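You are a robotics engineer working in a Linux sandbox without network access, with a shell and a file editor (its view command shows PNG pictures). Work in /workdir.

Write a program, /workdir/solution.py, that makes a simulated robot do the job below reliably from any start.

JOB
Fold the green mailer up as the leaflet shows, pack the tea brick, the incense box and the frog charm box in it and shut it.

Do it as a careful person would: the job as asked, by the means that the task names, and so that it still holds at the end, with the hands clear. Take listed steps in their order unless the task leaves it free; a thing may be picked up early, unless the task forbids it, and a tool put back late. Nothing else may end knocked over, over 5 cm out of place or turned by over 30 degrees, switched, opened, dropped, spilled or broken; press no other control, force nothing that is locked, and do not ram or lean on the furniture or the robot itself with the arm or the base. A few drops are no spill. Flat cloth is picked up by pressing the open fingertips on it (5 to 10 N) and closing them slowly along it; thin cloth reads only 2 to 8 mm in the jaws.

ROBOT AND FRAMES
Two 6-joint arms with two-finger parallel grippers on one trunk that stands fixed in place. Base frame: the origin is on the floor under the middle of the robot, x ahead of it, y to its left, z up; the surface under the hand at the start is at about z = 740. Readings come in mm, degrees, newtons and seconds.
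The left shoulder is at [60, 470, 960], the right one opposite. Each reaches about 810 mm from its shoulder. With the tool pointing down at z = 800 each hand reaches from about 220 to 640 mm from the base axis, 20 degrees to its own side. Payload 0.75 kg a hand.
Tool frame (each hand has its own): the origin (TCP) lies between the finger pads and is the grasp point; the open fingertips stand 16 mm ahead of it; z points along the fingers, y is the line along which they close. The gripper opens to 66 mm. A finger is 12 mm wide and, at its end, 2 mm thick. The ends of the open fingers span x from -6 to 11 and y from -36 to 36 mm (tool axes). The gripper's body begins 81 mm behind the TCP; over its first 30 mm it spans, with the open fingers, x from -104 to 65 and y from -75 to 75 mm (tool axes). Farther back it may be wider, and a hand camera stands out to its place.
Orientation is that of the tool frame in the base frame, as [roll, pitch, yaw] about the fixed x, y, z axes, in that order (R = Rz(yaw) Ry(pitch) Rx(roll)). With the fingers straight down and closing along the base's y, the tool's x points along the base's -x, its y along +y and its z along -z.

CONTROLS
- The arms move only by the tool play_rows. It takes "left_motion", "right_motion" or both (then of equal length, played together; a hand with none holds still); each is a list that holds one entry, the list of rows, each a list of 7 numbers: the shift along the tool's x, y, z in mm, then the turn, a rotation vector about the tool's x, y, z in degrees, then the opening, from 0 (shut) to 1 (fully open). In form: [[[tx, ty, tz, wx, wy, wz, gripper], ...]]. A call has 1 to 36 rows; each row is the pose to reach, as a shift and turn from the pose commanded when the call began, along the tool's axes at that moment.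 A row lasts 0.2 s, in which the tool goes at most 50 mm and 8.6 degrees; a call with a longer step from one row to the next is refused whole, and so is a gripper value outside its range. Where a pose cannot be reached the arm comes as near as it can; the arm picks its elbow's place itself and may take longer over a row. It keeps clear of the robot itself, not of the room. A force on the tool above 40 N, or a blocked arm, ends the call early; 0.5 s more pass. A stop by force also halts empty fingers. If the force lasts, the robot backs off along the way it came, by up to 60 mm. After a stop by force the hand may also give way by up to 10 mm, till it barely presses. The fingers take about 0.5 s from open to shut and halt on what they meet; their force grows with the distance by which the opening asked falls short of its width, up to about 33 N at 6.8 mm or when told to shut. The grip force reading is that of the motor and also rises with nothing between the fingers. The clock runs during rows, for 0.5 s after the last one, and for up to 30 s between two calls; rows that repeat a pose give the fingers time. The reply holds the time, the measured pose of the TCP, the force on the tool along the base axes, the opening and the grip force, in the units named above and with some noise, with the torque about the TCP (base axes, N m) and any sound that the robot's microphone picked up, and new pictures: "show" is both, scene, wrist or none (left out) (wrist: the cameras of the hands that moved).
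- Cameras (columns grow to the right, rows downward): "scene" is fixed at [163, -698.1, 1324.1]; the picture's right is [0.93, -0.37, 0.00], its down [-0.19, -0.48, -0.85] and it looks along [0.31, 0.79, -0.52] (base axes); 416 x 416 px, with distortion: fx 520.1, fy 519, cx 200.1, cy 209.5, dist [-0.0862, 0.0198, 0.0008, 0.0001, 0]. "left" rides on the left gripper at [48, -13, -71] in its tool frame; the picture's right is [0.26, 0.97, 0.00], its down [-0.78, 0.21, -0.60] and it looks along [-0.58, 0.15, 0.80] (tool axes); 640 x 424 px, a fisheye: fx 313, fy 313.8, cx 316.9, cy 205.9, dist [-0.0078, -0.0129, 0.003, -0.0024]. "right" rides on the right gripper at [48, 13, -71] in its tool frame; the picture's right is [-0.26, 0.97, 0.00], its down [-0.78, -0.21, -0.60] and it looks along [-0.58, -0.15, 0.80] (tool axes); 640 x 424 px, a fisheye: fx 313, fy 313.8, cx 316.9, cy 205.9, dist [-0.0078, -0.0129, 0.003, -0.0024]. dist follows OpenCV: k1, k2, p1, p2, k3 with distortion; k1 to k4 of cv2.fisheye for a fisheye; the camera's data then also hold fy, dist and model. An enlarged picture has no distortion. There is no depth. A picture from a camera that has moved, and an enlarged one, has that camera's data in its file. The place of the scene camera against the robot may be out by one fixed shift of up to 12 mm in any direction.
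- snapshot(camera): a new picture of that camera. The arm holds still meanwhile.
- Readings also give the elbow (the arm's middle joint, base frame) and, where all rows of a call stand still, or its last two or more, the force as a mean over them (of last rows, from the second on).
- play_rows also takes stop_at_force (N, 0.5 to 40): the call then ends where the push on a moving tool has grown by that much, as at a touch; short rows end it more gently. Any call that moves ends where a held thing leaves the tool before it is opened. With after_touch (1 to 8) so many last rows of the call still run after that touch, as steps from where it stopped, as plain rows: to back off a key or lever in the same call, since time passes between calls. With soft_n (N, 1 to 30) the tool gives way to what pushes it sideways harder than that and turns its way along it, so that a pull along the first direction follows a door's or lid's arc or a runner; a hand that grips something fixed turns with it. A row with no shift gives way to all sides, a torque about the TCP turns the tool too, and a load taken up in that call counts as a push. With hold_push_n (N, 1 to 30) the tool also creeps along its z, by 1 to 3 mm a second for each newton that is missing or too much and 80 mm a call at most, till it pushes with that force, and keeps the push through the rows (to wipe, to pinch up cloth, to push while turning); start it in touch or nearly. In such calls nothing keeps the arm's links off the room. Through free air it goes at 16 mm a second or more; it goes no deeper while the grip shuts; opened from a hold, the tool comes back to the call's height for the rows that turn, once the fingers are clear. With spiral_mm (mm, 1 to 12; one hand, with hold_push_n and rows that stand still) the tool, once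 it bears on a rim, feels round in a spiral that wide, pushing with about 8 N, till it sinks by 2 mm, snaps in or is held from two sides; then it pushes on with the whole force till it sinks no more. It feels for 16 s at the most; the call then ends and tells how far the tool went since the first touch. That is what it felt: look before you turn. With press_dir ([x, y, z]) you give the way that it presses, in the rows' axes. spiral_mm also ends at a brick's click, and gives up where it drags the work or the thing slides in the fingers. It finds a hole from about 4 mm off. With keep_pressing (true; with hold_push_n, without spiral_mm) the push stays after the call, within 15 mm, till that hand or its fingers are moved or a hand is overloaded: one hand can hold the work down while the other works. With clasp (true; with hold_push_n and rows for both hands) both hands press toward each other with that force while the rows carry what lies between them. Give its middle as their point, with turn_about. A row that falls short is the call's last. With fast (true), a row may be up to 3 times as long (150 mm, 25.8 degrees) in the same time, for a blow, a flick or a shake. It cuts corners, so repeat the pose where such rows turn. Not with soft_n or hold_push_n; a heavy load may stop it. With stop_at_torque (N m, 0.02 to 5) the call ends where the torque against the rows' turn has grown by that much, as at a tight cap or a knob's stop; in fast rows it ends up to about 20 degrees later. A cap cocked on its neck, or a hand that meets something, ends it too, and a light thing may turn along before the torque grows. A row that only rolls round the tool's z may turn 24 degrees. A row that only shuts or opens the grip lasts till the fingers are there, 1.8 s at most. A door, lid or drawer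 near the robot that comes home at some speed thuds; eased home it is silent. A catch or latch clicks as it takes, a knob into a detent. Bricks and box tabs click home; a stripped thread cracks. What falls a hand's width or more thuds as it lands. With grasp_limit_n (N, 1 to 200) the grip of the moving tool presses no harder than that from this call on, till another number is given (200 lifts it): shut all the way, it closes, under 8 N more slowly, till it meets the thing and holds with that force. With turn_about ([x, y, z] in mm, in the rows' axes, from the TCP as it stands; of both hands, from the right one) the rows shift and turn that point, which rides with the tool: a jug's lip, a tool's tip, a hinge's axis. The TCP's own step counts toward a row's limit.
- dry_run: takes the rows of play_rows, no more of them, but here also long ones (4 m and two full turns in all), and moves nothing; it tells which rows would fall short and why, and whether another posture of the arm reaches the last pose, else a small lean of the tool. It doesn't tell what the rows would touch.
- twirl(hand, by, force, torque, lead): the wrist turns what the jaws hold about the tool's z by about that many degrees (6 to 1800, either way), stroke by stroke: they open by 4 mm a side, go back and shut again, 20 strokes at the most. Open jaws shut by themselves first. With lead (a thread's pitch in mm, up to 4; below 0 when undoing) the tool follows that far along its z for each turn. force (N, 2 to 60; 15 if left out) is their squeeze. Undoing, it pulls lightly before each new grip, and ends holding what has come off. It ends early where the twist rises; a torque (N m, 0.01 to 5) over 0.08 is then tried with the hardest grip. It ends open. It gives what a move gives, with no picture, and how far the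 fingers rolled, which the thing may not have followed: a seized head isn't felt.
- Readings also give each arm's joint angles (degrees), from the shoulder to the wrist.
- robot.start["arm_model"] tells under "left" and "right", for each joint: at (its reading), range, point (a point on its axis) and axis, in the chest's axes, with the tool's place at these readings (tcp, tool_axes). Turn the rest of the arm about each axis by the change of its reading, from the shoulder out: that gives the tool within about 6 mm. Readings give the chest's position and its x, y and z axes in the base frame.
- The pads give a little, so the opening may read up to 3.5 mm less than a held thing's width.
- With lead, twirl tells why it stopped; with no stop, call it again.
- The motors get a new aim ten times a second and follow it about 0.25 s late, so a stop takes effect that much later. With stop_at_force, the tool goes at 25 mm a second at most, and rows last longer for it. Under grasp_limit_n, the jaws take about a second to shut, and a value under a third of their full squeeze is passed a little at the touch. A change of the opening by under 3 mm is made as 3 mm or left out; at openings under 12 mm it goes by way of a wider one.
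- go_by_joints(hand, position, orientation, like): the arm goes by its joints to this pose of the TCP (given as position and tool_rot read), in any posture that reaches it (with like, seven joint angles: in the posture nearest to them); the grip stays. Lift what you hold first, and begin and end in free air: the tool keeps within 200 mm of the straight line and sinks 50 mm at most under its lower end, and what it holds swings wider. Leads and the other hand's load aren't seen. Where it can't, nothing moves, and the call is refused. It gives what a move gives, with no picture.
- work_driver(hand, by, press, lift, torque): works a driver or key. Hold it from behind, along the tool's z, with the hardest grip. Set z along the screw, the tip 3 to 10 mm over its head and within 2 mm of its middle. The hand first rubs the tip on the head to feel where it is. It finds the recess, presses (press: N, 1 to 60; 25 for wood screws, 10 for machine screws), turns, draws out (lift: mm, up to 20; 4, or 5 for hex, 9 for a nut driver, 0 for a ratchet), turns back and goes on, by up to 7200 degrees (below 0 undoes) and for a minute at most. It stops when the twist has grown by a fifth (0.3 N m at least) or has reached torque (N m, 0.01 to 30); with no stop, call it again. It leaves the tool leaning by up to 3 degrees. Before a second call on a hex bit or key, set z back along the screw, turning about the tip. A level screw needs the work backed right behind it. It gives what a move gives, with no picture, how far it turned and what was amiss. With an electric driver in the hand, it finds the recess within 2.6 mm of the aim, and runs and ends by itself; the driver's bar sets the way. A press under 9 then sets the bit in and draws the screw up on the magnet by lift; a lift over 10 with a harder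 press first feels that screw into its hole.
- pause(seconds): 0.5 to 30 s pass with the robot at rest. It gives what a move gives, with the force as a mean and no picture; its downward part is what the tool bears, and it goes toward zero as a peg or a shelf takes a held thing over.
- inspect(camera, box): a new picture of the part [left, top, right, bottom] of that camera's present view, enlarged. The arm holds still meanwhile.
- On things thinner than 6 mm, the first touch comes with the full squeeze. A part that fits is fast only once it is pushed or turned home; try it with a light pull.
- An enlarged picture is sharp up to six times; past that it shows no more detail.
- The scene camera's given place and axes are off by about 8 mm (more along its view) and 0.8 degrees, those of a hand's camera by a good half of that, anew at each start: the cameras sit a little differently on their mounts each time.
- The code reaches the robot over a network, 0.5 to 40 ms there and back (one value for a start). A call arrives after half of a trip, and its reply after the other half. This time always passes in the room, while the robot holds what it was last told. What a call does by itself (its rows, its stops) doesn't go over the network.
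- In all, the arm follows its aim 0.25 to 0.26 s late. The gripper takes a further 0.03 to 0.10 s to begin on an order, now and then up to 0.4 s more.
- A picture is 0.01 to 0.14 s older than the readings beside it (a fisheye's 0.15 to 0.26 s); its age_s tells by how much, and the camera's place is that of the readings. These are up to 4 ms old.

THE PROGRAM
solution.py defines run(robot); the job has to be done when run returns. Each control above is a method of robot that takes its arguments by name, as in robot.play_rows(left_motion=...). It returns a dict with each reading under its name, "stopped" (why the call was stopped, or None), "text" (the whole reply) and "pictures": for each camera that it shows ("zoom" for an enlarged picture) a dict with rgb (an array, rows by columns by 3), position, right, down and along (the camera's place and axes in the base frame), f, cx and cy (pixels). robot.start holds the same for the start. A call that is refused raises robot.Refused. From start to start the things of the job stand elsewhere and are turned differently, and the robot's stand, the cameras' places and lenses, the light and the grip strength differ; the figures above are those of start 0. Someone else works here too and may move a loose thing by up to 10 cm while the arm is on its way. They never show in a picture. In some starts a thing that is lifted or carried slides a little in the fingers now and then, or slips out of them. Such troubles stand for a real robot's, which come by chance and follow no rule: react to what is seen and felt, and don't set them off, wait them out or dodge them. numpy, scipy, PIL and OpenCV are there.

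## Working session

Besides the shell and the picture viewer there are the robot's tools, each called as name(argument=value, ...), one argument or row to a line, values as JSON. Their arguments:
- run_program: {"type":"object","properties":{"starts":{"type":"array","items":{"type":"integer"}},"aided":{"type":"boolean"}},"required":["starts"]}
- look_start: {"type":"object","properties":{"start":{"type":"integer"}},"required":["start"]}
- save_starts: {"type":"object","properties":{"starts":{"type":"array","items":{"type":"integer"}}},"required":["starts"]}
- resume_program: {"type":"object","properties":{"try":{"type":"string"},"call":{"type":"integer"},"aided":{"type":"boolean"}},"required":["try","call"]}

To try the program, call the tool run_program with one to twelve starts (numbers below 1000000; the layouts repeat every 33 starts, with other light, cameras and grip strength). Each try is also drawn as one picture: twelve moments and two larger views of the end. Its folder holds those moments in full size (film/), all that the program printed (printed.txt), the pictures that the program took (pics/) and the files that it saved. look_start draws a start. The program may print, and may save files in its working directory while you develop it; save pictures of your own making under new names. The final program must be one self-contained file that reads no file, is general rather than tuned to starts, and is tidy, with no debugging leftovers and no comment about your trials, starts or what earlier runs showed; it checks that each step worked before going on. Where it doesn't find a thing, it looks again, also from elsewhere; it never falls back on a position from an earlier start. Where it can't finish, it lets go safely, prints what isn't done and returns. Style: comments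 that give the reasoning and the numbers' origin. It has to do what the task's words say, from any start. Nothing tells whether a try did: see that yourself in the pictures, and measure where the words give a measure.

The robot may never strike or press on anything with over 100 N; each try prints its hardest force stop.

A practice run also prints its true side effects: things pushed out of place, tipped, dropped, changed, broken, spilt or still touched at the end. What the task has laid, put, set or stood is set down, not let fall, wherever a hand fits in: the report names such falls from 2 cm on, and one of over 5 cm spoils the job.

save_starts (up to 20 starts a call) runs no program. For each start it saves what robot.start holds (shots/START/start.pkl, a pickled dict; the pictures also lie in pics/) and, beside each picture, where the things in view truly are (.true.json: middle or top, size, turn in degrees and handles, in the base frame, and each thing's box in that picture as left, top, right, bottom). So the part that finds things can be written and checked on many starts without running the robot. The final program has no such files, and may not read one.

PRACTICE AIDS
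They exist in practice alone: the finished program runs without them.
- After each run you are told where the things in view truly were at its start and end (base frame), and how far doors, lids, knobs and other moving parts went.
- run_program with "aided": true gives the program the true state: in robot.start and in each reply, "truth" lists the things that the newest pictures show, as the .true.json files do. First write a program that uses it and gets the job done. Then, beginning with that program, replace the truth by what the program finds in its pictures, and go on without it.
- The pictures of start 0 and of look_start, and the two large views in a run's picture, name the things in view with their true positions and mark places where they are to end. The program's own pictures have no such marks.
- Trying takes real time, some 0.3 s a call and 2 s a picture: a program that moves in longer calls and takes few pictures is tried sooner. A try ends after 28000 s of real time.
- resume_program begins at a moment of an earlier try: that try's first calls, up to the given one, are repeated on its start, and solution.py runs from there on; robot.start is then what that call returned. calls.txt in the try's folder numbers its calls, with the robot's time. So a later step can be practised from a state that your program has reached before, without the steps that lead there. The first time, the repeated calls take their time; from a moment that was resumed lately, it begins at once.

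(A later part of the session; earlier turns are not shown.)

```bash
cd /workdir/src
python3 - <<'E'
g=open('g_fold.py').read()
a=g.index('    def roll_strokes(self):')
g=g[:a]+'''    def roll_strokes(self):
        """Poses in which a finger stands the side up, and those in which the inner finger then takes the inner wall
        down into the box while the outer one comes in behind the side wall."""
        def pose(side, top, inner, reach, lean, clear, force):
            shape = list(zip(SIDE_CREASES, (side, top, inner)))
            point = self.spot(('inner', 1), vec(reach / 5 - 14, INNER + reach, -1), shape)
            across = self.spot(('side', 1), vec(0, TOP, -clear), shape) - point
            gap = max(across @ vec(0, cos(lean), -sin(lean)), across[1] / cos(lean))
            push = force * self.placed(('inner', 1), shape)[0] @ vec(0, .4, 1)
            return finger_at(point, turn(-6 * Y) @ upright(180, 0, lean), Y, np.clip(gap / 66, 0, 1), push)

        def through(*keys):
            return [pose(*a + k * (b - a)) for a, b in zip(keys, keys[1:]) for k in steps(0, 1, 6 / np.abs(b - a).max())]
        # Of the two creases at the top, the one that gives first takes most of the bend, and the tab goes home only
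        # if that is shared. So the finger bears close to the fold till the first crease is square. The tab then
        # scrapes over the floor, and would jam there unless the finger is low on the wall and rises as it closes.
        keys = [vec(90, 10, 55, 12, 26, 15, 2.5), vec(90, 14, 75, 13, 26, 6, 6), vec(90, 50, 62, 15, 26, 1.5, 4),
                vec(90, 85, 64, 19, 24, 1.5, 4), vec(90, 80, 75, 59, -5, 1.5, 0), vec(90, 70, 108, 59, -5, -3, 0)]
        side, top, inner = (self.fold(name) for name in SIDE_CREASES)
        if top + inner < 70:
            first = vec(side - 5, top, inner, 11, 15, 15, 0)
            rise = [pose(*first).moved(vec(0, 42, 75)), pose(*first).moved(42 * Y), pose(*first), *through(first, keys[0])]
            return rise, through(*keys)
        # An inner wall that has been rolled before would jam on the ears, so the outer finger does the lifting.
        rise = [finger_at(self.spot(('side', 1), vec(-12, TOP - np.interp(a, (55, 90), (3, 12)), -1.5), {('side', 1): a}),
                          pose(*keys[2]).axes, -Y) for a in [side - 5, *steps(side - 5, 90, 5)]]
        return [rise[0].moved(vec(0, 14, 50)), rise[0].moved(12 * Y), *rise], [pose(*keys[2]), *through(*keys[2:])]

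    def roll_side(self):
        """Rolls the inner wall over, squeezes it to the side wall and presses both down till the tab clicks."""
        arm = self.own
        if self.fold(*SIDE_CREASES[1:]) < 165:
            self.locked.discard(self.side)
        if not self.other.push.any() or self.aim(self.other).at[2] < 30:
            self.hands_off()
            self.locate()
            rise, roll = self.roll_strokes()
            self.hold_front(self.sweep(arm, rise + roll + [roll[-1].moved(90 * UP, grip=.5)]), force=14)
        rise, roll = self.roll_strokes()
        self.approach(arm, rise + roll)
        self.go(arm, *rise, speed=10)
        self.peek('stood')
        self.go(arm, *roll, speed=4)
        self.peek('over')
        clamp = Pose((-2, 85, 14), turn(-6 * Y) @ upright(180))
        self.go(arm, roll[-1].moved(grip=0), roll[-1].moved(grip=0), clamp, clamp)
        self.go(arm, clamp, clamp, *(clamp.moved(push=-force * UP) for force in (10, 18, 24, 24)), grasp_limit_n=10)
        self.peek('down')
        self.go(arm, clamp, clamp)
        self.go(arm, *(clamp.moved(grip=grip) for grip in (.2, .3, .4, .5, .5)), grasp_limit_n=200)
        self.lift_off(arm, 90 * UP)
        self.expect(dict(zip(SIDE_CREASES, (90, 78, 102))))
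        self.check_hold()
        if self.fold(*SIDE_CREASES[1:]) < 165:
            return
        top = Pose((0, 83, 70), turn(-12 * Y) @ upright(180, 0, 8))
        self.approach(arm, [top.moved(40 * UP), top])
        self.go(arm, top.moved(10 * UP))
        self.go(arm, top, speed=2)
        for force in (12, 21, 27):
            self.go(arm, *[top.moved(push=-force * UP)] * 2)
            self.peek(force)
            if force > 20 and self.side in self.locked:
                break
        self.lift_off(arm)
        if self.side in self.locked:
            self.expect(dict.fromkeys([*SIDE_CREASES, 'front', 'back', ('front ear', 1), ('back ear', 1)], 90))
            self.let_go(self.other)
'''
g=g.replace("def lift_by(self, flap, crease, top, holds, last_lean):\n        \"\"\"Pinches a raised flap and pulls the panels that it hangs on up by it, about `crease`.\"\"\"",
"def lift_by(self, flap, crease, give, top, holds, last_lean):\n        \"\"\"Pinches a raised flap and pulls the panels that it hangs on up by it, about `crease`. That gives by some\n        degrees already while the flap is stood up.\"\"\"")
g=g.replace("angles = [self.fold(crease), *steps(self.fold(crease), top, 5)]","angles = [self.fold(crease) + give, *steps(self.fold(crease) + give, top, 5)]")
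open('g_fold.py','w').write(g)
j=open('j_plan.py').read()
j=j.replace("('side', 1), 70,","('side', 1), 7, 70,").replace("TUCK_FLAP, 'back', 120,","TUCK_FLAP, 'back', 0, 120,")
open('j_plan.py','w').write(j)
e=open('e_move.py').read()
e=e.replace("        self.clicks, self.stirred = 0, True  # clicks heard so far; whether a hand has moved since the last look\n","        self.stirred = True  # whether a hand has moved since the last look\n")
e=e.replace("        self.clicks += bool(re.search('heard:.*click', reply['text']))\n","        if re.search('heard:.*click', reply['text']):\n            self.locked.add(self.side)\n")
open('e_move.py','w').write(e)
d=open('dry.py').read()
d=d.replace("s.clicks+=1; s.t+=","s.locked|={s.side} if s.own.push[2]<-20 and s.aim(s.own).at[2]>65 and s.fold(('side',1))>85 else set(); s.t+=")
open('dry.py','w').write(d)
z=open('z_dev.py').read()
a=z.index("    def see_mailer(s,views):"); b=z.index("    def peek(s")
z=z[:a]+'''    def see_mailer(s,views):
        s.log[-1]['use']=('mailer',len(views)); n=s.n; expected=dict(s.mailer.folds); s.cheat(); known=s.true_folds(); new=s.true_folds(1)
        for k in PANELS:
            if k!='base' and k not in new and abs(expected[k]-known.get(k,0))>3:
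                arms=sorted((v[0] for v in views),key=lambda a:a.sign!=(s.side if isinstance(k,str) else k[1])); A,o=s.mailer.placements()[k]
                for a in arms:
                    s.zoom(a,s.frame.T@(A@PANELS[k][3].mean(0)+o-s.mailer.origin),25); new.update(s.true_folds(0))
                    if k in new: break
        s.mailer=s.mailer.changed(new); s.log[-1-(s.n-n)]['folds']=new; s.stirred=False
'''+z[b:]
z=z.replace("if s.__dict__.get('zooming'): s.zoom(s.own,s.spot(('top',1),vec(0,TOP,0),{('side',1):90}) if tag in('stood','over','squeezed','down',12,21,27) else None)","if tag in('stood','over','down','pulled',12,21,27): s.zoom(s.own,None)")
z=z.replace("new={k:v for k,v in s.true_folds(1).items()","new={k:v for k,v in s.true_folds().items()")
z=z.replace("        b.report_trouble(e); print('FAIL',b.n,repr(e)[:200])\n","        b.report_trouble(e); print('FAIL',b.n,repr(e)[:200]); b.save(); b.recover()\n")
open('z_dev.py','w').write(z)
E
cat > t2.py <<'E'
def trial(b):
    if not b.T and 'STATE' not in globals():
        b.mailer=Mailer(*SQUARE_PLACE,{'front':70,'back':76,'lid':0,'tuck':15,**{(w+' ear',s):92 for w in('front','back') for s in(1,-1)}}); b.station=SQUARE_PLACE
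    for step in(b.make_sides,b.pack,b.close_lid)[:3 if b.T else 1]:
        step(); b.mark(step.__name__)
E
cd ..; for s in 0 1 3 7 17 23 26; do dev/tr.sh 081_start$s "pulled" | head -1; done; cd src; V=0 L=1,5 python3 dry.py t1.py | cut -c1-200
```

```text
177    pulled at -38 21 183 miss 1.6 1.3 1.4 F -1 -2 2 gap 2.0 | oF 2 -1 22 | back=115 lid=7 tuck=-18
179    pulled at -37 20 184 miss 2.5 0.3 2.3 F 3 4 -2 gap 1.9 | oF 3 -1 26 | m 362.5 3.3 -46.3 1.0 back=116 lid=5 tuck=-18 T+=2
171    pulled at -39 19 185 miss 0.5 -0.9 3.3 F -0 0 0 gap 2.1 | oF 4 -1 25 | back=115 lid=6 tuck=-18
196    pulled at -40 21 184 miss -0.1 0.8 1.9 F 0 3 2 gap 2.1 | oF 0 0 19 | m 365.3 7.3 -46.4 1.0 back=115 lid=7 tuck=-18
166    pulled at -37 21 184 miss 2.7 0.8 2.5 F 5 5 -4 gap 1.9 | oF -0 0 28 | back=116 lid=6 tuck=-18
171    pulled at -39 20 184 miss 1.2 0.4 1.9 F -0 1 1 gap 1.9 | oF 3 0 20 | back=115 lid=6 tuck=-18
178    pulled at -38 17 189 miss 1.5 -2.9 7.1 F -2 -7 4 gap 1.9 | oF 3 1 21 | back=114 lid=7 tuck=-17 S+=-2 T+=2
     aside incense box [ 500. -290.  740.] 0.0
drag frog charm box -46 -46
     aside frog charm box [ 290. -270.  740.] 90.0
layout 1 ok cpu 46 sim 1560 calls 459
     aside tea brick [290. 330. 740.] 90.0
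     aside incense box [ 490. -290.  740.] 90.0
layout 5 ok cpu 46 sim 1501 calls 442
```

```bash
cd /workdir/src && ./mk.sh t1.py && rm -rf ../dev/src_087 && cp -r ../src ../dev/src_087; df -h /workdir | tail -1; du -sh ../runs
```

```text
/dev/vda        252G  4.1G   78G   6% /
2.5G	../runs
```

run_program(
  starts=[2,4,5,8,10,12,14,19,21,25,28,31],
  aided=true,
)

```text
start 2: the program ran to its end; ended at 1858 s after 673 calls; force stops 0; side effects: none; picture: runs/087_start2/film.png
truly, at the start (base frame, mm): green mailer middle [245.0, -103.0, 741.0], turned -92.0 degrees; tea brick middle [529.0, 277.0, 748.0], turned 173.0 degrees; green mailer inside top [249.0, -103.0, 743.0], turned -92.0 degrees; incense box middle [540.0, -205.0, 748.0], turned -133.0 degrees; frog charm box middle [553.0, -331.0, 748.0], turned 160.0 degrees; green mailer right back ear middle [324.0, -213.0, 741.0], turned to 0.0 degrees (shut 90.0, open 0.0); green mailer right inner wall middle [239.0, -298.0, 741.0], turned to -0.0 degrees (shut 90.0, open 0.0); green mailer right wall top middle [240.0, -262.0, 741.0], turned to -0.0 degrees (shut 90.0, open 0.0); green mailer right lid wing middle [408.0, -210.0, 741.0], turned to 0.0 degrees (shut 90.0, open 0.0); green mailer right outer wall middle [241.0, -225.0, 741.0], turned to -0.0 degrees (shut 90.0, open 0.0); small yellow cup middle [310.0, -500.0, 759.0], turned -90.0 degrees; green mailer left wall top middle [250.0, 56.0, 741.0], turned to -0.0 degrees (shut 90.0, open 0.0); green mailer left outer wall middle [249.0, 19.0, 741.0], turned to -0.0 degrees (shut 90.0, open 0.0); green mailer left inner wall middle [251.0, 91.0, 741.0], turned to -0.0 degrees (shut 90.0, open 0.0); small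 teal cup middle [400.0, -500.0, 759.0], turned -90.0 degrees; green mailer left back ear middle [331.0, 1.0, 741.0], turned to 0.0 degrees (shut 90.0, open 0.0)
truly, at the end (base frame, mm): green mailer middle [405.0, -7.0, 741.0], turned -88.0 degrees; green mailer right wall top middle [407.0, -92.0, 808.0], turned to 91.8 degrees (shut 90.0, open 0.0); green mailer left wall top middle [402.0, 78.0, 808.0], turned to 91.1 degrees (shut 90.0, open 0.0); green mailer right front ear middle [379.0, -93.0, 774.0], turned to 89.5 degrees (shut 90.0, open 0.0); green mailer right outer wall middle [407.0, -96.0, 775.0], turned to 89.6 degrees (shut 90.0, open 0.0); green mailer right lid wing middle [409.0, -83.0, 782.0], turned to 93.1 degrees (shut 90.0, open 0.0); green mailer right inner wall middle [407.0, -88.0, 776.0], turned to 87.6 degrees (shut 90.0, open 0.0); green mailer left outer wall middle [402.0, 81.0, 775.0], turned to 89.6 degrees (shut 90.0, open 0.0); green mailer left lid wing middle [404.0, 68.0, 782.0], turned to 93.6 degrees (shut 90.0, open 0.0); green mailer left inner wall middle [402.0, 74.0, 776.0], turned to 88.3 degrees (shut 90.0, open 0.0); green mailer lid middle [405.0, -7.0, 806.0], turned to 91.5 degrees (shut 90.0, open 0.0); green mailer front wall middle [354.0, -9.0, 775.0], turned to 89.3 degrees (shut 90.0, open 0.0); green mailer tuck flap middle [357.0, -9.0, 774.0], turned to 88.1 degrees (shut 90.0, open 0.0); green mailer back wall middle [454.0, -6.0, 775.0], turned to 91.1 degrees (shut 90.0, open 0.0); small teal cup middle [400.0, -500.0, 759.0], turned -90.0 degrees; small yellow cup middle [310.0, -500.0, 759.0], turned -90.0 degrees
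truly, parts that move: green mailer right back ear turns from 90 (shut) to 0 (open) degrees: 0 at the start, -30.6 to 167.7 on the way, 89.5 at the end; green mailer right inner wall turns from 90 (shut) to 0 (open) degrees: -0 at the start, -0 to 115.3 on the way, 87.6 at the end; green mailer right wall top turns from 90 (shut) to 0 (open) degrees: -0 at the start, -0.1 to 92.2 on the way, 91.8 at the end; green mailer right lid wing turns from 90 (shut) to 0 (open) degrees: 0 at the start, 0 to 164 on the way, 93.1 at the end; green mailer right outer wall turns from 90 (shut) to 0 (open) degrees: -0 at the start, -0 to 90.4 on the way, 89.6 at the end; green mailer left wall top turns from 90 (shut) to 0 (open) degrees: -0 at the start, -0.6 to 91.7 on the way, 91.1 at the end; green mailer left outer wall turns from 90 (shut) to 0 (open) degrees: -0 at the start, -0.1 to 90.6 on the way, 89.6 at the end; green mailer left inner wall turns from 90 (shut) to 0 (open) degrees: -0 at the start, -0 to 115 on the way, 88.3 at the end
END 673 1857.8

start 4: the program ran to its end; ended at 1314 s after 503 calls; force stops 1, the hardest at 40 N; side effects: none; picture: runs/087_start4/film.png
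truly, at the start (base frame, mm): green mailer middle [314.0, -37.0, 741.0], turned -107.0 degrees; tea brick middle [591.0, 302.0, 748.0], turned -176.0 degrees; green mailer inside top [318.0, -38.0, 743.0], turned -107.0 degrees; incense box middle [591.0, -298.0, 748.0], turned 76.0 degrees; frog charm box middle [505.0, -339.0, 748.0], turned -179.0 degrees; green mailer left front ear middle [266.0, 89.0, 741.0], turned to -0.0 degrees (shut 90.0, open 0.0); green mailer right inner wall middle [257.0, -224.0, 741.0], turned to -0.0 degrees (shut 90.0, open 0.0); green mailer right wall top middle [268.0, -189.0, 741.0], turned to -0.0 degrees (shut 90.0, open 0.0); green mailer right back ear middle [362.0, -164.0, 741.0], turned to 0.0 degrees (shut 90.0, open 0.0); green mailer left outer wall middle [350.0, 79.0, 741.0], turned to -0.0 degrees (shut 90.0, open 0.0); green mailer right outer wall middle [278.0, -154.0, 741.0], turned to -0.0 degrees (shut 90.0, open 0.0); green mailer left wall top middle [360.0, 115.0, 741.0], turned to -0.0 degrees (shut 90.0, open 0.0); green mailer front wall middle [234.0, -13.0, 741.0], turned to 0.0 degrees (shut 90.0, open 0.0); green mailer right lid wing middle [443.0, -183.0, 741.0], turned to 0.0 degrees (shut 90.0, open 0.0); green mailer left inner wall middle [371.0, 149.0, 741.0], turned to -0.0 degrees (shut 90.0, open 0.0); green mailer left back ear middle [424.0, 41.0, 741.0], turned to 0.0 degrees (shut 90.0, open 0.0)
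truly, at the end (base frame, mm): green mailer middle [398.0, -3.0, 741.0], turned -92.0 degrees; tea brick middle [591.0, 302.0, 748.0], turned -176.0 degrees; green mailer inside top [402.0, -3.0, 743.0], turned -92.0 degrees; incense box middle [591.0, -298.0, 748.0], turned 76.0 degrees; frog charm box middle [505.0, -339.0, 748.0], turned -179.0 degrees; green mailer right lid wing middle [455.0, -106.0, 856.0], turned to 1.4 degrees (shut 90.0, open 0.0); green mailer left lid wing middle [462.0, 97.0, 856.0], turned to 0.1 degrees (shut 90.0, open 0.0); green mailer right inner wall middle [392.0, -198.0, 742.0], turned to 0.1 degrees (shut 90.0, open 0.0); green mailer right front ear middle [365.0, -86.0, 775.0], turned to 92.7 degrees (shut 90.0, open 0.0); green mailer right wall top middle [393.0, -162.0, 742.0], turned to -0.1 degrees (shut 90.0, open 0.0); green mailer tuck flap middle [462.0, -5.0, 935.0], turned to 6.1 degrees (shut 90.0, open 0.0); green mailer right back ear middle [427.0, -89.0, 776.0], turned to 89.4 degrees (shut 90.0, open 0.0); green mailer left inner wall middle [404.0, 190.0, 751.0], turned to 18.5 degrees (shut 90.0, open 0.0); green mailer right outer wall middle [394.0, -125.0, 742.0], turned to 0.3 degrees (shut 90.0, open 0.0); green mailer lid middle [459.0, -5.0, 857.0], turned to 1.0 degrees (shut 90.0, open 0.0); green mailer left wall top middle [403.0, 156.0, 742.0], turned to -1.4 degrees (shut 90.0, open 0.0)
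truly, parts that move: green mailer left front ear turns from 90 (shut) to 0 (open) degrees: -0 at the start, -28.4 to 172 on the way, 88.1 at the end; green mailer right inner wall turns from 90 (shut) to 0 (open) degrees: -0 at the start, -0 to 0.2 on the way, 0.1 at the end; green mailer right wall top turns from 90 (shut) to 0 (open) degrees: -0 at the start, -0.2 to 0.3 on the way, -0.1 at the end; green mailer right back ear turns from 90 (shut) to 0 (open) degrees: 0 at the start, -31.6 to 167.7 on the way, 89.4 at the end; green mailer left outer wall turns from 90 (shut) to 0 (open) degrees: -0 at the start, -0 to 0.2 on the way, 0.1 at the end; green mailer right outer wall turns from 90 (shut) to 0 (open) degrees: -0 at the start, -0 to 0.4 on the way, 0.3 at the end; green mailer left wall top turns from 90 (shut) to 0 (open) degrees: -0 at the start, -1.7 to 1.1 on the way, -1.4 at the end; green mailer front wall turns from 90 (shut) to 0 (open) degrees: 0 at the start, 0 to 149.2 on the way, 86.6 at the end
FAIL 497 Trouble('raising the side walls and rolling them in')

start 5: the program ran to its end; ended at 1335 s after 473 calls; force stops 1, the hardest at 40 N; side effects: none; picture: runs/087_start5/film.png
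truly, at the start (base frame, mm): green mailer middle [309.0, 30.0, 741.0], turned -84.0 degrees; tea brick middle [446.0, 246.0, 748.0], turned 71.0 degrees; green mailer inside top [313.0, 30.0, 743.0], turned -84.0 degrees; incense box middle [415.0, -252.0, 748.0], turned -166.0 degrees; frog charm box middle [293.0, -269.0, 748.0], turned 23.0 degrees; green mailer right inner wall middle [328.0, -164.0, 741.0], turned to -0.0 degrees (shut 90.0, open 0.0); green mailer right wall top middle [324.0, -128.0, 741.0], turned to -0.0 degrees (shut 90.0, open 0.0); green mailer right outer wall middle [321.0, -92.0, 741.0], turned to -0.0 degrees (shut 90.0, open 0.0); green mailer right back ear middle [401.0, -69.0, 741.0], turned to 0.0 degrees (shut 90.0, open 0.0); green mailer left back ear middle [380.0, 145.0, 741.0], turned to 0.0 degrees (shut 90.0, open 0.0); green mailer left outer wall middle [296.0, 151.0, 741.0], turned to -0.0 degrees (shut 90.0, open 0.0); green mailer back wall middle [392.0, 38.0, 741.0], turned to -0.0 degrees (shut 90.0, open 0.0); green mailer left wall top middle [293.0, 188.0, 741.0], turned to -0.0 degrees (shut 90.0, open 0.0); green mailer right front ear middle [237.0, -85.0, 741.0], turned to -0.0 degrees (shut 90.0, open 0.0); green mailer right lid wing middle [484.0, -55.0, 741.0], turned to 0.0 degrees (shut 90.0, open 0.0); green mailer left front ear middle [216.0, 128.0, 741.0], turned to -0.0 degrees (shut 90.0, open 0.0)
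truly, at the end (base frame, mm): green mailer middle [401.0, -3.0, 741.0], turned -90.0 degrees; tea brick middle [291.0, 329.0, 748.0], turned 90.0 degrees; green mailer inside top [405.0, -3.0, 743.0], turned -90.0 degrees; incense box middle [485.0, -289.0, 748.0], turned -90.0 degrees; frog charm box middle [293.0, -269.0, 748.0], turned 23.0 degrees; green mailer right lid wing middle [461.0, -105.0, 856.0], turned to 1.3 degrees (shut 90.0, open 0.0); green mailer left lid wing middle [463.0, 98.0, 856.0], turned to 0.1 degrees (shut 90.0, open 0.0); green mailer left wall top middle [402.0, 127.0, 797.0], turned to 42.2 degrees (shut 90.0, open 0.0); green mailer left inner wall middle [401.0, 95.0, 811.0], turned to 68.3 degrees (shut 90.0, open 0.0); green mailer left outer wall middle [401.0, 106.0, 768.0], turned to 51.5 degrees (shut 90.0, open 0.0); green mailer right inner wall middle [399.0, -198.0, 742.0], turned to 0.2 degrees (shut 90.0, open 0.0); green mailer left front ear middle [371.0, 82.0, 775.0], turned to 89.3 degrees (shut 90.0, open 0.0); green mailer tuck flap middle [465.0, -4.0, 935.0], turned to 6.6 degrees (shut 90.0, open 0.0); green mailer right front ear middle [370.0, -87.0, 775.0], turned to 93.0 degrees (shut 90.0, open 0.0); green mailer right wall top middle [399.0, -162.0, 742.0], turned to 0.2 degrees (shut 90.0, open 0.0); green mailer right back ear middle [431.0, -89.0, 776.0], turned to 87.1 degrees (shut 90.0, open 0.0)
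truly, parts that move: green mailer right inner wall turns from 90 (shut) to 0 (open) degrees: -0 at the start, -0 to 0.3 on the way, 0.2 at the end; green mailer right wall top turns from 90 (shut) to 0 (open) degrees: -0 at the start, -0.3 to 1.7 on the way, 0.2 at the end; green mailer right outer wall turns from 90 (shut) to 0 (open) degrees: -0 at the start, -0.1 to 0.2 on the way, 0.2 at the end; green mailer right back ear turns from 90 (shut) to 0 (open) degrees: 0 at the start, -32.9 to 164.1 on the way, 87.1 at the end; green mailer left back ear turns from 90 (shut) to 0 (open) degrees: 0 at the start, -32.9 to 170.6 on the way, 87.5 at the end; green mailer left outer wall turns from 90 (shut) to 0 (open) degrees: -0 at the start, -0 to 90.5 on the way, 51.5 at the end; green mailer back wall turns from 90 (shut) to 0 (open) degrees: -0 at the start, -0 to 150.3 on the way, 84.2 at the end; green mailer left wall top turns from 90 (shut) to 0 (open) degrees: -0 at the start, -0.2 to 69.7 on the way, 42.2 at the end
FAIL 469 Trouble('raising the side walls and rolling them in')

start 8: the program ran to its end; ended at 388 s after 147 calls; force stops 0; side effects: none; picture: runs/087_start8/film.png
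truly, at the start (base frame, mm): green mailer middle [319.0, 35.0, 741.0], turned -99.0 degrees; tea brick middle [484.0, 343.0, 748.0], turned -163.0 degrees; green mailer inside top [323.0, 34.0, 743.0], turned -99.0 degrees; incense box middle [451.0, -265.0, 748.0], turned -13.0 degrees; frog charm box middle [531.0, -176.0, 748.0], turned 119.0 degrees; green mailer right inner wall middle [287.0, -157.0, 741.0], turned to -0.0 degrees (shut 90.0, open 0.0); green mailer right wall top middle [293.0, -122.0, 741.0], turned to -0.0 degrees (shut 90.0, open 0.0); green mailer right outer wall middle [299.0, -86.0, 741.0], turned to -0.0 degrees (shut 90.0, open 0.0); green mailer right back ear middle [383.0, -85.0, 741.0], turned to 0.0 degrees (shut 90.0, open 0.0); green mailer left outer wall middle [339.0, 155.0, 741.0], turned to -0.0 degrees (shut 90.0, open 0.0); green mailer left wall top middle [345.0, 191.0, 741.0], turned to -0.0 degrees (shut 90.0, open 0.0); green mailer left front ear middle [255.0, 154.0, 741.0], turned to -0.0 degrees (shut 90.0, open 0.0); green mailer right front ear middle [220.0, -57.0, 741.0], turned to -0.0 degrees (shut 90.0, open 0.0); green mailer left inner wall middle [351.0, 227.0, 741.0], turned to -0.0 degrees (shut 90.0, open 0.0); green mailer left back ear middle [418.0, 127.0, 741.0], turned to 0.0 degrees (shut 90.0, open 0.0); green mailer right lid wing middle [466.0, -93.0, 741.0], turned to 0.0 degrees (shut 90.0, open 0.0)
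truly, at the end (base frame, mm): green mailer middle [357.0, 9.0, 742.0], turned -134.0 degrees; tea brick middle [484.0, 343.0, 748.0], turned -163.0 degrees; green mailer inside top [360.0, 6.0, 743.0], turned -134.0 degrees; incense box middle [493.0, -298.0, 748.0], turned -88.0 degrees; frog charm box middle [563.0, -286.0, 748.0], turned 91.0 degrees; green mailer left front ear middle [376.0, 141.0, 756.0], turned to 0.0 degrees (shut 90.0, open 0.0); green mailer right lid wing middle [404.0, -179.0, 742.0], turned to 0.1 degrees (shut 90.0, open 0.0); green mailer right back ear middle [341.0, -125.0, 742.0], turned to 0.1 degrees (shut 90.0, open 0.0); green mailer left wall top middle [468.0, 123.0, 742.0], turned to 0.2 degrees (shut 90.0, open 0.0); green mailer left inner wall middle [493.0, 148.0, 742.0], turned to 0.0 degrees (shut 90.0, open 0.0); green mailer left outer wall middle [442.0, 96.0, 742.0], turned to -0.0 degrees (shut 90.0, open 0.0); green mailer front wall middle [300.0, 65.0, 757.0], turned to 27.4 degrees (shut 90.0, open 0.0); small yellow cup middle [360.0, -400.0, 759.0], turned -90.0 degrees; green mailer tuck flap middle [531.0, -161.0, 753.0], turned to 21.8 degrees (shut 90.0, open 0.0); green mailer lid middle [476.0, -107.0, 742.0], turned to 0.0 degrees (shut 90.0, open 0.0); small teal cup middle [450.0, -400.0, 759.0], turned -90.0 degrees
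truly, parts that move: green mailer right inner wall turns from 90 (shut) to 0 (open) degrees: -0 at the start, -0 to -0 on the way, 0 at the end; green mailer right wall top turns from 90 (shut) to 0 (open) degrees: -0 at the start, -0 to 0.1 on the way, 0.1 at the end; green mailer right outer wall turns from 90 (shut) to 0 (open) degrees: -0 at the start, -0 to -0 on the way, 0 at the end; green mailer right back ear turns from 90 (shut) to 0 (open) degrees: 0 at the start, 0 to 0.1 on the way, 0.1 at the end; green mailer left outer wall turns from 90 (shut) to 0 (open) degrees: -0 at the start, -0 to -0 on the way, -0 at the end; green mailer left wall top turns from 90 (shut) to 0 (open) degrees: -0 at the start, -0 to 0.2 on the way, 0.2 at the end; green mailer left front ear turns from 90 (shut) to 0 (open) degrees: -0 at the start, -0 to -0 on the way, 0 at the end; green mailer right front ear turns from 90 (shut) to 0 (open) degrees: -0 at the start, -0 to -0 on the way, 0 at the end
FAIL 147 Trouble('raising the back wall')

start 10: the program ran to its end; ended at 1952 s after 711 calls; force stops 0; side effects: none; picture: runs/087_start10/film.png
truly, at the start (base frame, mm): green mailer middle [307.0, 91.0, 741.0], turned -106.0 degrees; tea brick middle [493.0, 356.0, 748.0], turned 175.0 degrees; green mailer inside top [311.0, 90.0, 743.0], turned -106.0 degrees; incense box middle [469.0, -150.0, 748.0], turned -18.0 degrees; frog charm box middle [554.0, -191.0, 748.0], turned -7.0 degrees; green mailer left inner wall middle [362.0, 278.0, 741.0], turned to -0.0 degrees (shut 90.0, open 0.0); green mailer left wall top middle [352.0, 244.0, 741.0], turned to -0.0 degrees (shut 90.0, open 0.0); green mailer left outer wall middle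 [341.0, 208.0, 741.0], turned to -0.0 degrees (shut 90.0, open 0.0); green mailer left back ear middle [416.0, 171.0, 741.0], turned to 0.0 degrees (shut 90.0, open 0.0); green mailer left front ear middle [258.0, 218.0, 741.0], turned to -0.0 degrees (shut 90.0, open 0.0); green mailer right inner wall middle [252.0, -95.0, 741.0], turned to -0.0 degrees (shut 90.0, open 0.0); green mailer right wall top middle [262.0, -61.0, 741.0], turned to -0.0 degrees (shut 90.0, open 0.0); green mailer right back ear middle [356.0, -35.0, 741.0], turned to 0.0 degrees (shut 90.0, open 0.0); green mailer left lid wing middle [495.0, 142.0, 741.0], turned to 0.0 degrees (shut 90.0, open 0.0); green mailer right outer wall middle [272.0, -26.0, 741.0], turned to -0.0 degrees (shut 90.0, open 0.0); green mailer right lid wing middle [437.0, -53.0, 741.0], turned to 0.0 degrees (shut 90.0, open 0.0)
truly, at the end (base frame, mm): green mailer right wall top middle [382.0, -91.0, 808.0], turned to 91.1 degrees (shut 90.0, open 0.0); green mailer left wall top middle [391.0, 79.0, 809.0], turned to 85.3 degrees (shut 90.0, open 0.0); green mailer right outer wall middle [382.0, -95.0, 775.0], turned to 89.6 degrees (shut 90.0, open 0.0); green mailer right lid wing middle [385.0, -80.0, 782.0], turned to 96.7 degrees (shut 90.0, open 0.0); green mailer right inner wall middle [383.0, -87.0, 776.0], turned to 88.3 degrees (shut 90.0, open 0.0); green mailer left outer wall middle [391.0, 82.0, 775.0], turned to 89.6 degrees (shut 90.0, open 0.0); green mailer left lid wing middle [393.0, 69.0, 782.0], turned to 94.2 degrees (shut 90.0, open 0.0); green mailer left inner wall middle [391.0, 75.0, 776.0], turned to 94.1 degrees (shut 90.0, open 0.0); green mailer lid middle [387.0, -6.0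, 806.0], turned to 91.5 degrees (shut 90.0, open 0.0); small yellow cup middle [360.0, -400.0, 759.0], turned -90.0 degrees; small teal cup middle [450.0, -400.0, 759.0], turned -90.0 degrees; green mailer tuck flap middle [339.0, -4.0, 774.0], turned to 88.1 degrees (shut 90.0, open 0.0); green mailer front wall middle [336.0, -4.0, 775.0], turned to 89.3 degrees (shut 90.0, open 0.0); green mailer back wall middle [437.0, -9.0, 775.0], turned to 91.1 degrees (shut 90.0, open 0.0); small white cup middle [540.0, -400.0, 759.0], turned -90.0 degrees; stepped side middle [475.0, -490.0, 811.0], turned -90.0 degrees
truly, parts that move: green mailer left inner wall turns from 90 (shut) to 0 (open) degrees: -0 at the start, -0 to 116.1 on the way, 94.1 at the end; green mailer left wall top turns from 90 (shut) to 0 (open) degrees: -0 at the start, -0.2 to 86 on the way, 85.3 at the end; green mailer left outer wall turns from 90 (shut) to 0 (open) degrees: -0 at the start, -0 to 90.5 on the way, 89.6 at the end; green mailer left back ear turns from 90 (shut) to 0 (open) degrees: 0 at the start, -33.2 to 168.3 on the way, 89.5 at the end; green mailer left front ear turns from 90 (shut) to 0 (open) degrees: -0 at the start, -29.1 to 171.9 on the way, 89.4 at the end; green mailer right inner wall turns from 90 (shut) to 0 (open) degrees: -0 at the start, -0 to 115.8 on the way, 88.3 at the end; green mailer right wall top turns from 90 (shut) to 0 (open) degrees: -0 at the start, -0.2 to 94.8 on the way, 91.1 at the end; green mailer right back ear turns from 90 (shut) to 0 (open) degrees: 0 at the start, -33.2 to 164.2 on the way, 89.4 at the end
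END 711 1951.5

start 12: the program ran to its end; ended at 1294 s after 462 calls; force stops 1, the hardest at 40 N; side effects: none; picture: runs/087_start12/film.png
truly, at the start (base frame, mm): green mailer middle [287.0, -28.0, 741.0], turned -94.0 degrees; tea brick middle [461.0, 264.0, 748.0], turned -96.0 degrees; green mailer inside top [291.0, -28.0, 743.0], turned -94.0 degrees; incense box middle [530.0, -182.0, 748.0], turned 127.0 degrees; frog charm box middle [403.0, -249.0, 748.0], turned -151.0 degrees; green mailer right lid wing middle [446.0, -140.0, 741.0], turned to 0.0 degrees (shut 90.0, open 0.0); green mailer right back ear middle [363.0, -140.0, 741.0], turned to 0.0 degrees (shut 90.0, open 0.0); green mailer left wall top middle [298.0, 131.0, 741.0], turned to -0.0 degrees (shut 90.0, open 0.0); green mailer left outer wall middle [296.0, 94.0, 741.0], turned to -0.0 degrees (shut 90.0, open 0.0); green mailer left inner wall middle [301.0, 166.0, 741.0], turned to -0.0 degrees (shut 90.0, open 0.0); green mailer left back ear middle [377.0, 73.0, 741.0], turned to 0.0 degrees (shut 90.0, open 0.0); green mailer right inner wall middle [274.0, -222.0, 741.0], turned to -0.0 degrees (shut 90.0, open 0.0); green mailer right wall top middle [277.0, -186.0, 741.0], turned to -0.0 degrees (shut 90.0, open 0.0); green mailer right outer wall middle [279.0, -150.0, 741.0], turned to -0.0 degrees (shut 90.0, open 0.0); green mailer left front ear middle [212.0, 85.0, 741.0], turned to -0.0 degrees (shut 90.0, open 0.0); green mailer lid middle [454.0, -39.0, 741.0], turned to -0.0 degrees (shut 90.0, open 0.0)
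truly, at the end (base frame, mm): green mailer middle [399.0, -12.0, 741.0], turned -93.0 degrees; tea brick middle [529.0, 236.0, 748.0], turned 134.0 degrees; green mailer inside top [403.0, -13.0, 743.0], turned -93.0 degrees; incense box middle [530.0, -300.0, 748.0], turned 178.0 degrees; frog charm box middle [280.0, -307.0, 748.0], turned -91.0 degrees; green mailer right lid wing middle [456.0, -117.0, 856.0], turned to 1.4 degrees (shut 90.0, open 0.0); green mailer left wall top middle [406.0, 118.0, 797.0], turned to 34.8 degrees (shut 90.0, open 0.0); green mailer left lid wing middle [467.0, 86.0, 856.0], turned to 0.1 degrees (shut 90.0, open 0.0); green mailer left inner wall middle [405.0, 88.0, 813.0], turned to 71.3 degrees (shut 90.0, open 0.0); green mailer tuck flap middle [466.0, -16.0, 935.0], turned to 5.9 degrees (shut 90.0, open 0.0); green mailer left outer wall middle [405.0, 97.0, 768.0], turned to 51.4 degrees (shut 90.0, open 0.0); green mailer left front ear middle [374.0, 74.0, 775.0], turned to 89.4 degrees (shut 90.0, open 0.0); green mailer right inner wall middle [389.0, -207.0, 742.0], turned to 0.1 degrees (shut 90.0, open 0.0); green mailer right front ear middle [365.0, -94.0, 775.0], turned to 92.6 degrees (shut 90.0, open 0.0); green mailer right wall top middle [391.0, -171.0, 742.0], turned to -0.1 degrees (shut 90.0, open 0.0); green mailer right back ear middle [427.0, -98.0, 776.0], turned to 91.7 degrees (shut 90.0, open 0.0)
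truly, parts that move: green mailer right lid wing turns from 90 (shut) to 0 (open) degrees: 0 at the start, 0 to 7 on the way, 1.4 at the end; green mailer right back ear turns from 90 (shut) to 0 (open) degrees: 0 at the start, -33.8 to 171.9 on the way, 91.7 at the end; green mailer left wall top turns from 90 (shut) to 0 (open) degrees: -0 at the start, -0.2 to 63.7 on the way, 34.8 at the end; green mailer left outer wall turns from 90 (shut) to 0 (open) degrees: -0 at the start, -0.1 to 90.5 on the way, 51.4 at the end; green mailer left inner wall turns from 90 (shut) to 0 (open) degrees: -0 at the start, -0 to 120.5 on the way, 71.3 at the end; green mailer left back ear turns from 90 (shut) to 0 (open) degrees: 0 at the start, -33.8 to 172 on the way, 88 at the end; green mailer right inner wall turns from 90 (shut) to 0 (open) degrees: -0 at the start, -0 to 0.2 on the way, 0.1 at the end; green mailer right wall top turns from 90 (shut) to 0 (open) degrees: -0 at the start, -0.1 to 0.1 on the way, -0.1 at the end
FAIL 458 Trouble('raising the side walls and rolling them in')

start 14: the program ran to its end; ended at 1870 s after 679 calls; force stops 1, the hardest at 40 N; side effects: none; picture: runs/087_start14/film.png
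truly, at the start (base frame, mm): green mailer middle [336.0, 28.0, 741.0], turned -83.0 degrees; tea brick middle [613.0, 257.0, 748.0], turned -56.0 degrees; green mailer inside top [340.0, 29.0, 743.0], turned -83.0 degrees; incense box middle [611.0, -247.0, 748.0], turned 165.0 degrees; frog charm box middle [409.0, -309.0, 748.0], turned 163.0 degrees; green mailer left outer wall middle [320.0, 149.0, 741.0], turned to -0.0 degrees (shut 90.0, open 0.0); green mailer left wall top middle [316.0, 186.0, 741.0], turned to -0.0 degrees (shut 90.0, open 0.0); green mailer left back ear middle [404.0, 145.0, 741.0], turned to 0.0 degrees (shut 90.0, open 0.0); green mailer left inner wall middle [311.0, 221.0, 741.0], turned to -0.0 degrees (shut 90.0, open 0.0); green mailer left front ear middle [240.0, 124.0, 741.0], turned to -0.0 degrees (shut 90.0, open 0.0); green mailer back wall middle [420.0, 39.0, 741.0], turned to -0.0 degrees (shut 90.0, open 0.0); green mailer front wall middle [253.0, 17.0, 741.0], turned to 0.0 degrees (shut 90.0, open 0.0); green mailer left lid wing middle [487.0, 150.0, 741.0], turned to 0.0 degrees (shut 90.0, open 0.0); green mailer right inner wall middle [361.0, -165.0, 741.0], turned to -0.0 degrees (shut 90.0, open 0.0); green mailer right wall top middle [357.0, -129.0, 741.0], turned to -0.0 degrees (shut 90.0, open 0.0); green mailer lid middle [501.0, 50.0, 741.0], turned to -0.0 degrees (shut 90.0, open 0.0)
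truly, at the end (base frame, mm): green mailer middle [422.0, -2.0, 741.0], turned -93.0 degrees; tea brick middle [432.0, 34.0, 751.0], turned 173.0 degrees; green mailer inside top [426.0, -2.0, 743.0], turned -93.0 degrees; incense box middle [425.0, -37.0, 751.0], turned -178.0 degrees; frog charm box middle [500.0, -312.0, 748.0], turned 180.0 degrees; green mailer right lid wing middle [467.0, -106.0, 857.0], turned to 1.4 degrees (shut 90.0, open 0.0); green mailer left lid wing middle [479.0, 97.0, 857.0], turned to 0.1 degrees (shut 90.0, open 0.0); green mailer left wall top middle [427.0, 83.0, 809.0], turned to 88.8 degrees (shut 90.0, open 0.0); green mailer right wall top middle [417.0, -87.0, 808.0], turned to 93.8 degrees (shut 90.0, open 0.0); green mailer tuck flap middle [473.0, -5.0, 936.0], turned to 3.4 degrees (shut 90.0, open 0.0); green mailer left outer wall middle [427.0, 87.0, 775.0], turned to 89.6 degrees (shut 90.0, open 0.0); green mailer right outer wall middle [417.0, -90.0, 775.0], turned to 89.6 degrees (shut 90.0, open 0.0); green mailer left inner wall middle [426.0, 79.0, 776.0], turned to 90.6 degrees (shut 90.0, open 0.0); green mailer right inner wall middle [417.0, -83.0, 775.0], turned to 85.5 degrees (shut 90.0, open 0.0); green mailer right back ear middle [446.0, -88.0, 774.0], turned to 89.4 degrees (shut 90.0, open 0.0); green mailer left back ear middle [455.0, 82.0, 774.0], turned to 89.4 degrees (shut 90.0, open 0.0)
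truly, parts that move: green mailer left outer wall turns from 90 (shut) to 0 (open) degrees: -0 at the start, -0 to 90.5 on the way, 89.6 at the end; green mailer left wall top turns from 90 (shut) to 0 (open) degrees: -0 at the start, -0.2 to 88.8 on the way, 88.8 at the end; green mailer left back ear turns from 90 (shut) to 0 (open) degrees: 0 at the start, -32.1 to 165.9 on the way, 89.4 at the end; green mailer left inner wall turns from 90 (shut) to 0 (open) degrees: -0 at the start, -0 to 115.2 on the way, 90.6 at the end; green mailer left front ear turns from 90 (shut) to 0 (open) degrees: -0 at the start, -24.9 to 171.6 on the way, 89.4 at the end; green mailer back wall turns from 90 (shut) to 0 (open) degrees: -0 at the start, -0 to 150.1 on the way, 89.5 at the end; green mailer front wall turns from 90 (shut) to 0 (open) degrees: 0 at the start, 0 to 147.8 on the way, 90.5 at the end; green mailer left lid wing turns from 90 (shut) to 0 (open) degrees: 0 at the start, 0 to 0.1 on the way, 0.1 at the end
FAIL 674 Trouble('packing the incense box')

start 19: the program ran to its end; ended at 1175 s after 419 calls; force stops 1, the hardest at 40 N; side effects: none; picture: runs/087_start19/film.png
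truly, at the start (base frame, mm): green mailer middle [334.0, 112.0, 741.0], turned -82.0 degrees; tea brick middle [537.0, 318.0, 748.0], turned 61.0 degrees; green mailer inside top [338.0, 112.0, 743.0], turned -82.0 degrees; incense box middle [431.0, -199.0, 748.0], turned 112.0 degrees; frog charm box middle [615.0, -218.0, 748.0], turned 35.0 degrees; green mailer left back ear middle [400.0, 230.0, 741.0], turned to 0.0 degrees (shut 90.0, open 0.0); green mailer back wall middle [417.0, 124.0, 741.0], turned to -0.0 degrees (shut 90.0, open 0.0); green mailer left outer wall middle [316.0, 232.0, 741.0], turned to -0.0 degrees (shut 90.0, open 0.0); green mailer right inner wall middle [362.0, -81.0, 741.0], turned to -0.0 degrees (shut 90.0, open 0.0); green mailer left wall top middle [311.0, 269.0, 741.0], turned to -0.0 degrees (shut 90.0, open 0.0); green mailer left lid wing middle [484.0, 236.0, 741.0], turned to 0.0 degrees (shut 90.0, open 0.0); green mailer right wall top middle [357.0, -46.0, 741.0], turned to -0.0 degrees (shut 90.0, open 0.0); green mailer lid middle [499.0, 136.0, 741.0], turned to -0.0 degrees (shut 90.0, open 0.0); green mailer left inner wall middle [306.0, 304.0, 741.0], turned to -0.0 degrees (shut 90.0, open 0.0); green mailer left front ear middle [237.0, 206.0, 741.0], turned to -0.0 degrees (shut 90.0, open 0.0); green mailer right outer wall middle [351.0, -9.0, 741.0], turned to -0.0 degrees (shut 90.0, open 0.0)
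truly, at the end (base frame, mm): green mailer middle [417.0, 6.0, 741.0], turned -90.0 degrees; tea brick middle [537.0, 318.0, 748.0], turned 61.0 degrees; green mailer inside top [421.0, 6.0, 743.0], turned -90.0 degrees; incense box middle [504.0, -266.0, 748.0], turned -180.0 degrees; frog charm box middle [615.0, -218.0, 748.0], turned 35.0 degrees; green mailer left lid wing middle [478.0, 107.0, 856.0], turned to 0.1 degrees (shut 90.0, open 0.0); green mailer right lid wing middle [477.0, -96.0, 856.0], turned to 1.4 degrees (shut 90.0, open 0.0); green mailer left wall top middle [418.0, 136.0, 797.0], turned to 32.5 degrees (shut 90.0, open 0.0); green mailer left inner wall middle [417.0, 106.0, 811.0], turned to 78.1 degrees (shut 90.0, open 0.0); green mailer right inner wall middle [417.0, -189.0, 742.0], turned to 0.1 degrees (shut 90.0, open 0.0); green mailer right front ear middle [387.0, -78.0, 775.0], turned to 93.7 degrees (shut 90.0, open 0.0); green mailer left outer wall middle [417.0, 115.0, 768.0], turned to 51.2 degrees (shut 90.0, open 0.0); green mailer tuck flap middle [480.0, 6.0, 935.0], turned to 7.7 degrees (shut 90.0, open 0.0); green mailer right wall top middle [417.0, -153.0, 742.0], turned to 0.2 degrees (shut 90.0, open 0.0); green mailer left front ear middle [387.0, 90.0, 775.0], turned to 93.0 degrees (shut 90.0, open 0.0); green mailer right back ear middle [449.0, -79.0, 775.0], turned to 90.8 degrees (shut 90.0, open 0.0)
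truly, parts that move: green mailer left back ear turns from 90 (shut) to 0 (open) degrees: 0 at the start, -32.2 to 167.1 on the way, 89 at the end; green mailer back wall turns from 90 (shut) to 0 (open) degrees: -0 at the start, -0 to 150.1 on the way, 84.5 at the end; green mailer left outer wall turns from 90 (shut) to 0 (open) degrees: -0 at the start, -0 to 90.5 on the way, 51.2 at the end; green mailer right inner wall turns from 90 (shut) to 0 (open) degrees: -0 at the start, -0 to 0.2 on the way, 0.1 at the end; green mailer left wall top turns from 90 (shut) to 0 (open) degrees: -0 at the start, -1 to 60.7 on the way, 32.5 at the end; green mailer left lid wing turns from 90 (shut) to 0 (open) degrees: 0 at the start, -0.1 to 0.1 on the way, 0.1 at the end; green mailer right wall top turns from 90 (shut) to 0 (open) degrees: -0 at the start, -0.2 to 1.1 on the way, 0.2 at the end; green mailer lid turns from 90 (shut) to 0 (open) degrees: -0 at the start, -0 to 6.5 on the way, 1 at the end
FAIL 419 Trouble('raising the side walls and rolling them in')

start 21: the program ran to its end; ended at 1533 s after 579 calls; force stops 0; side effects: none; picture: runs/087_start21/film.png
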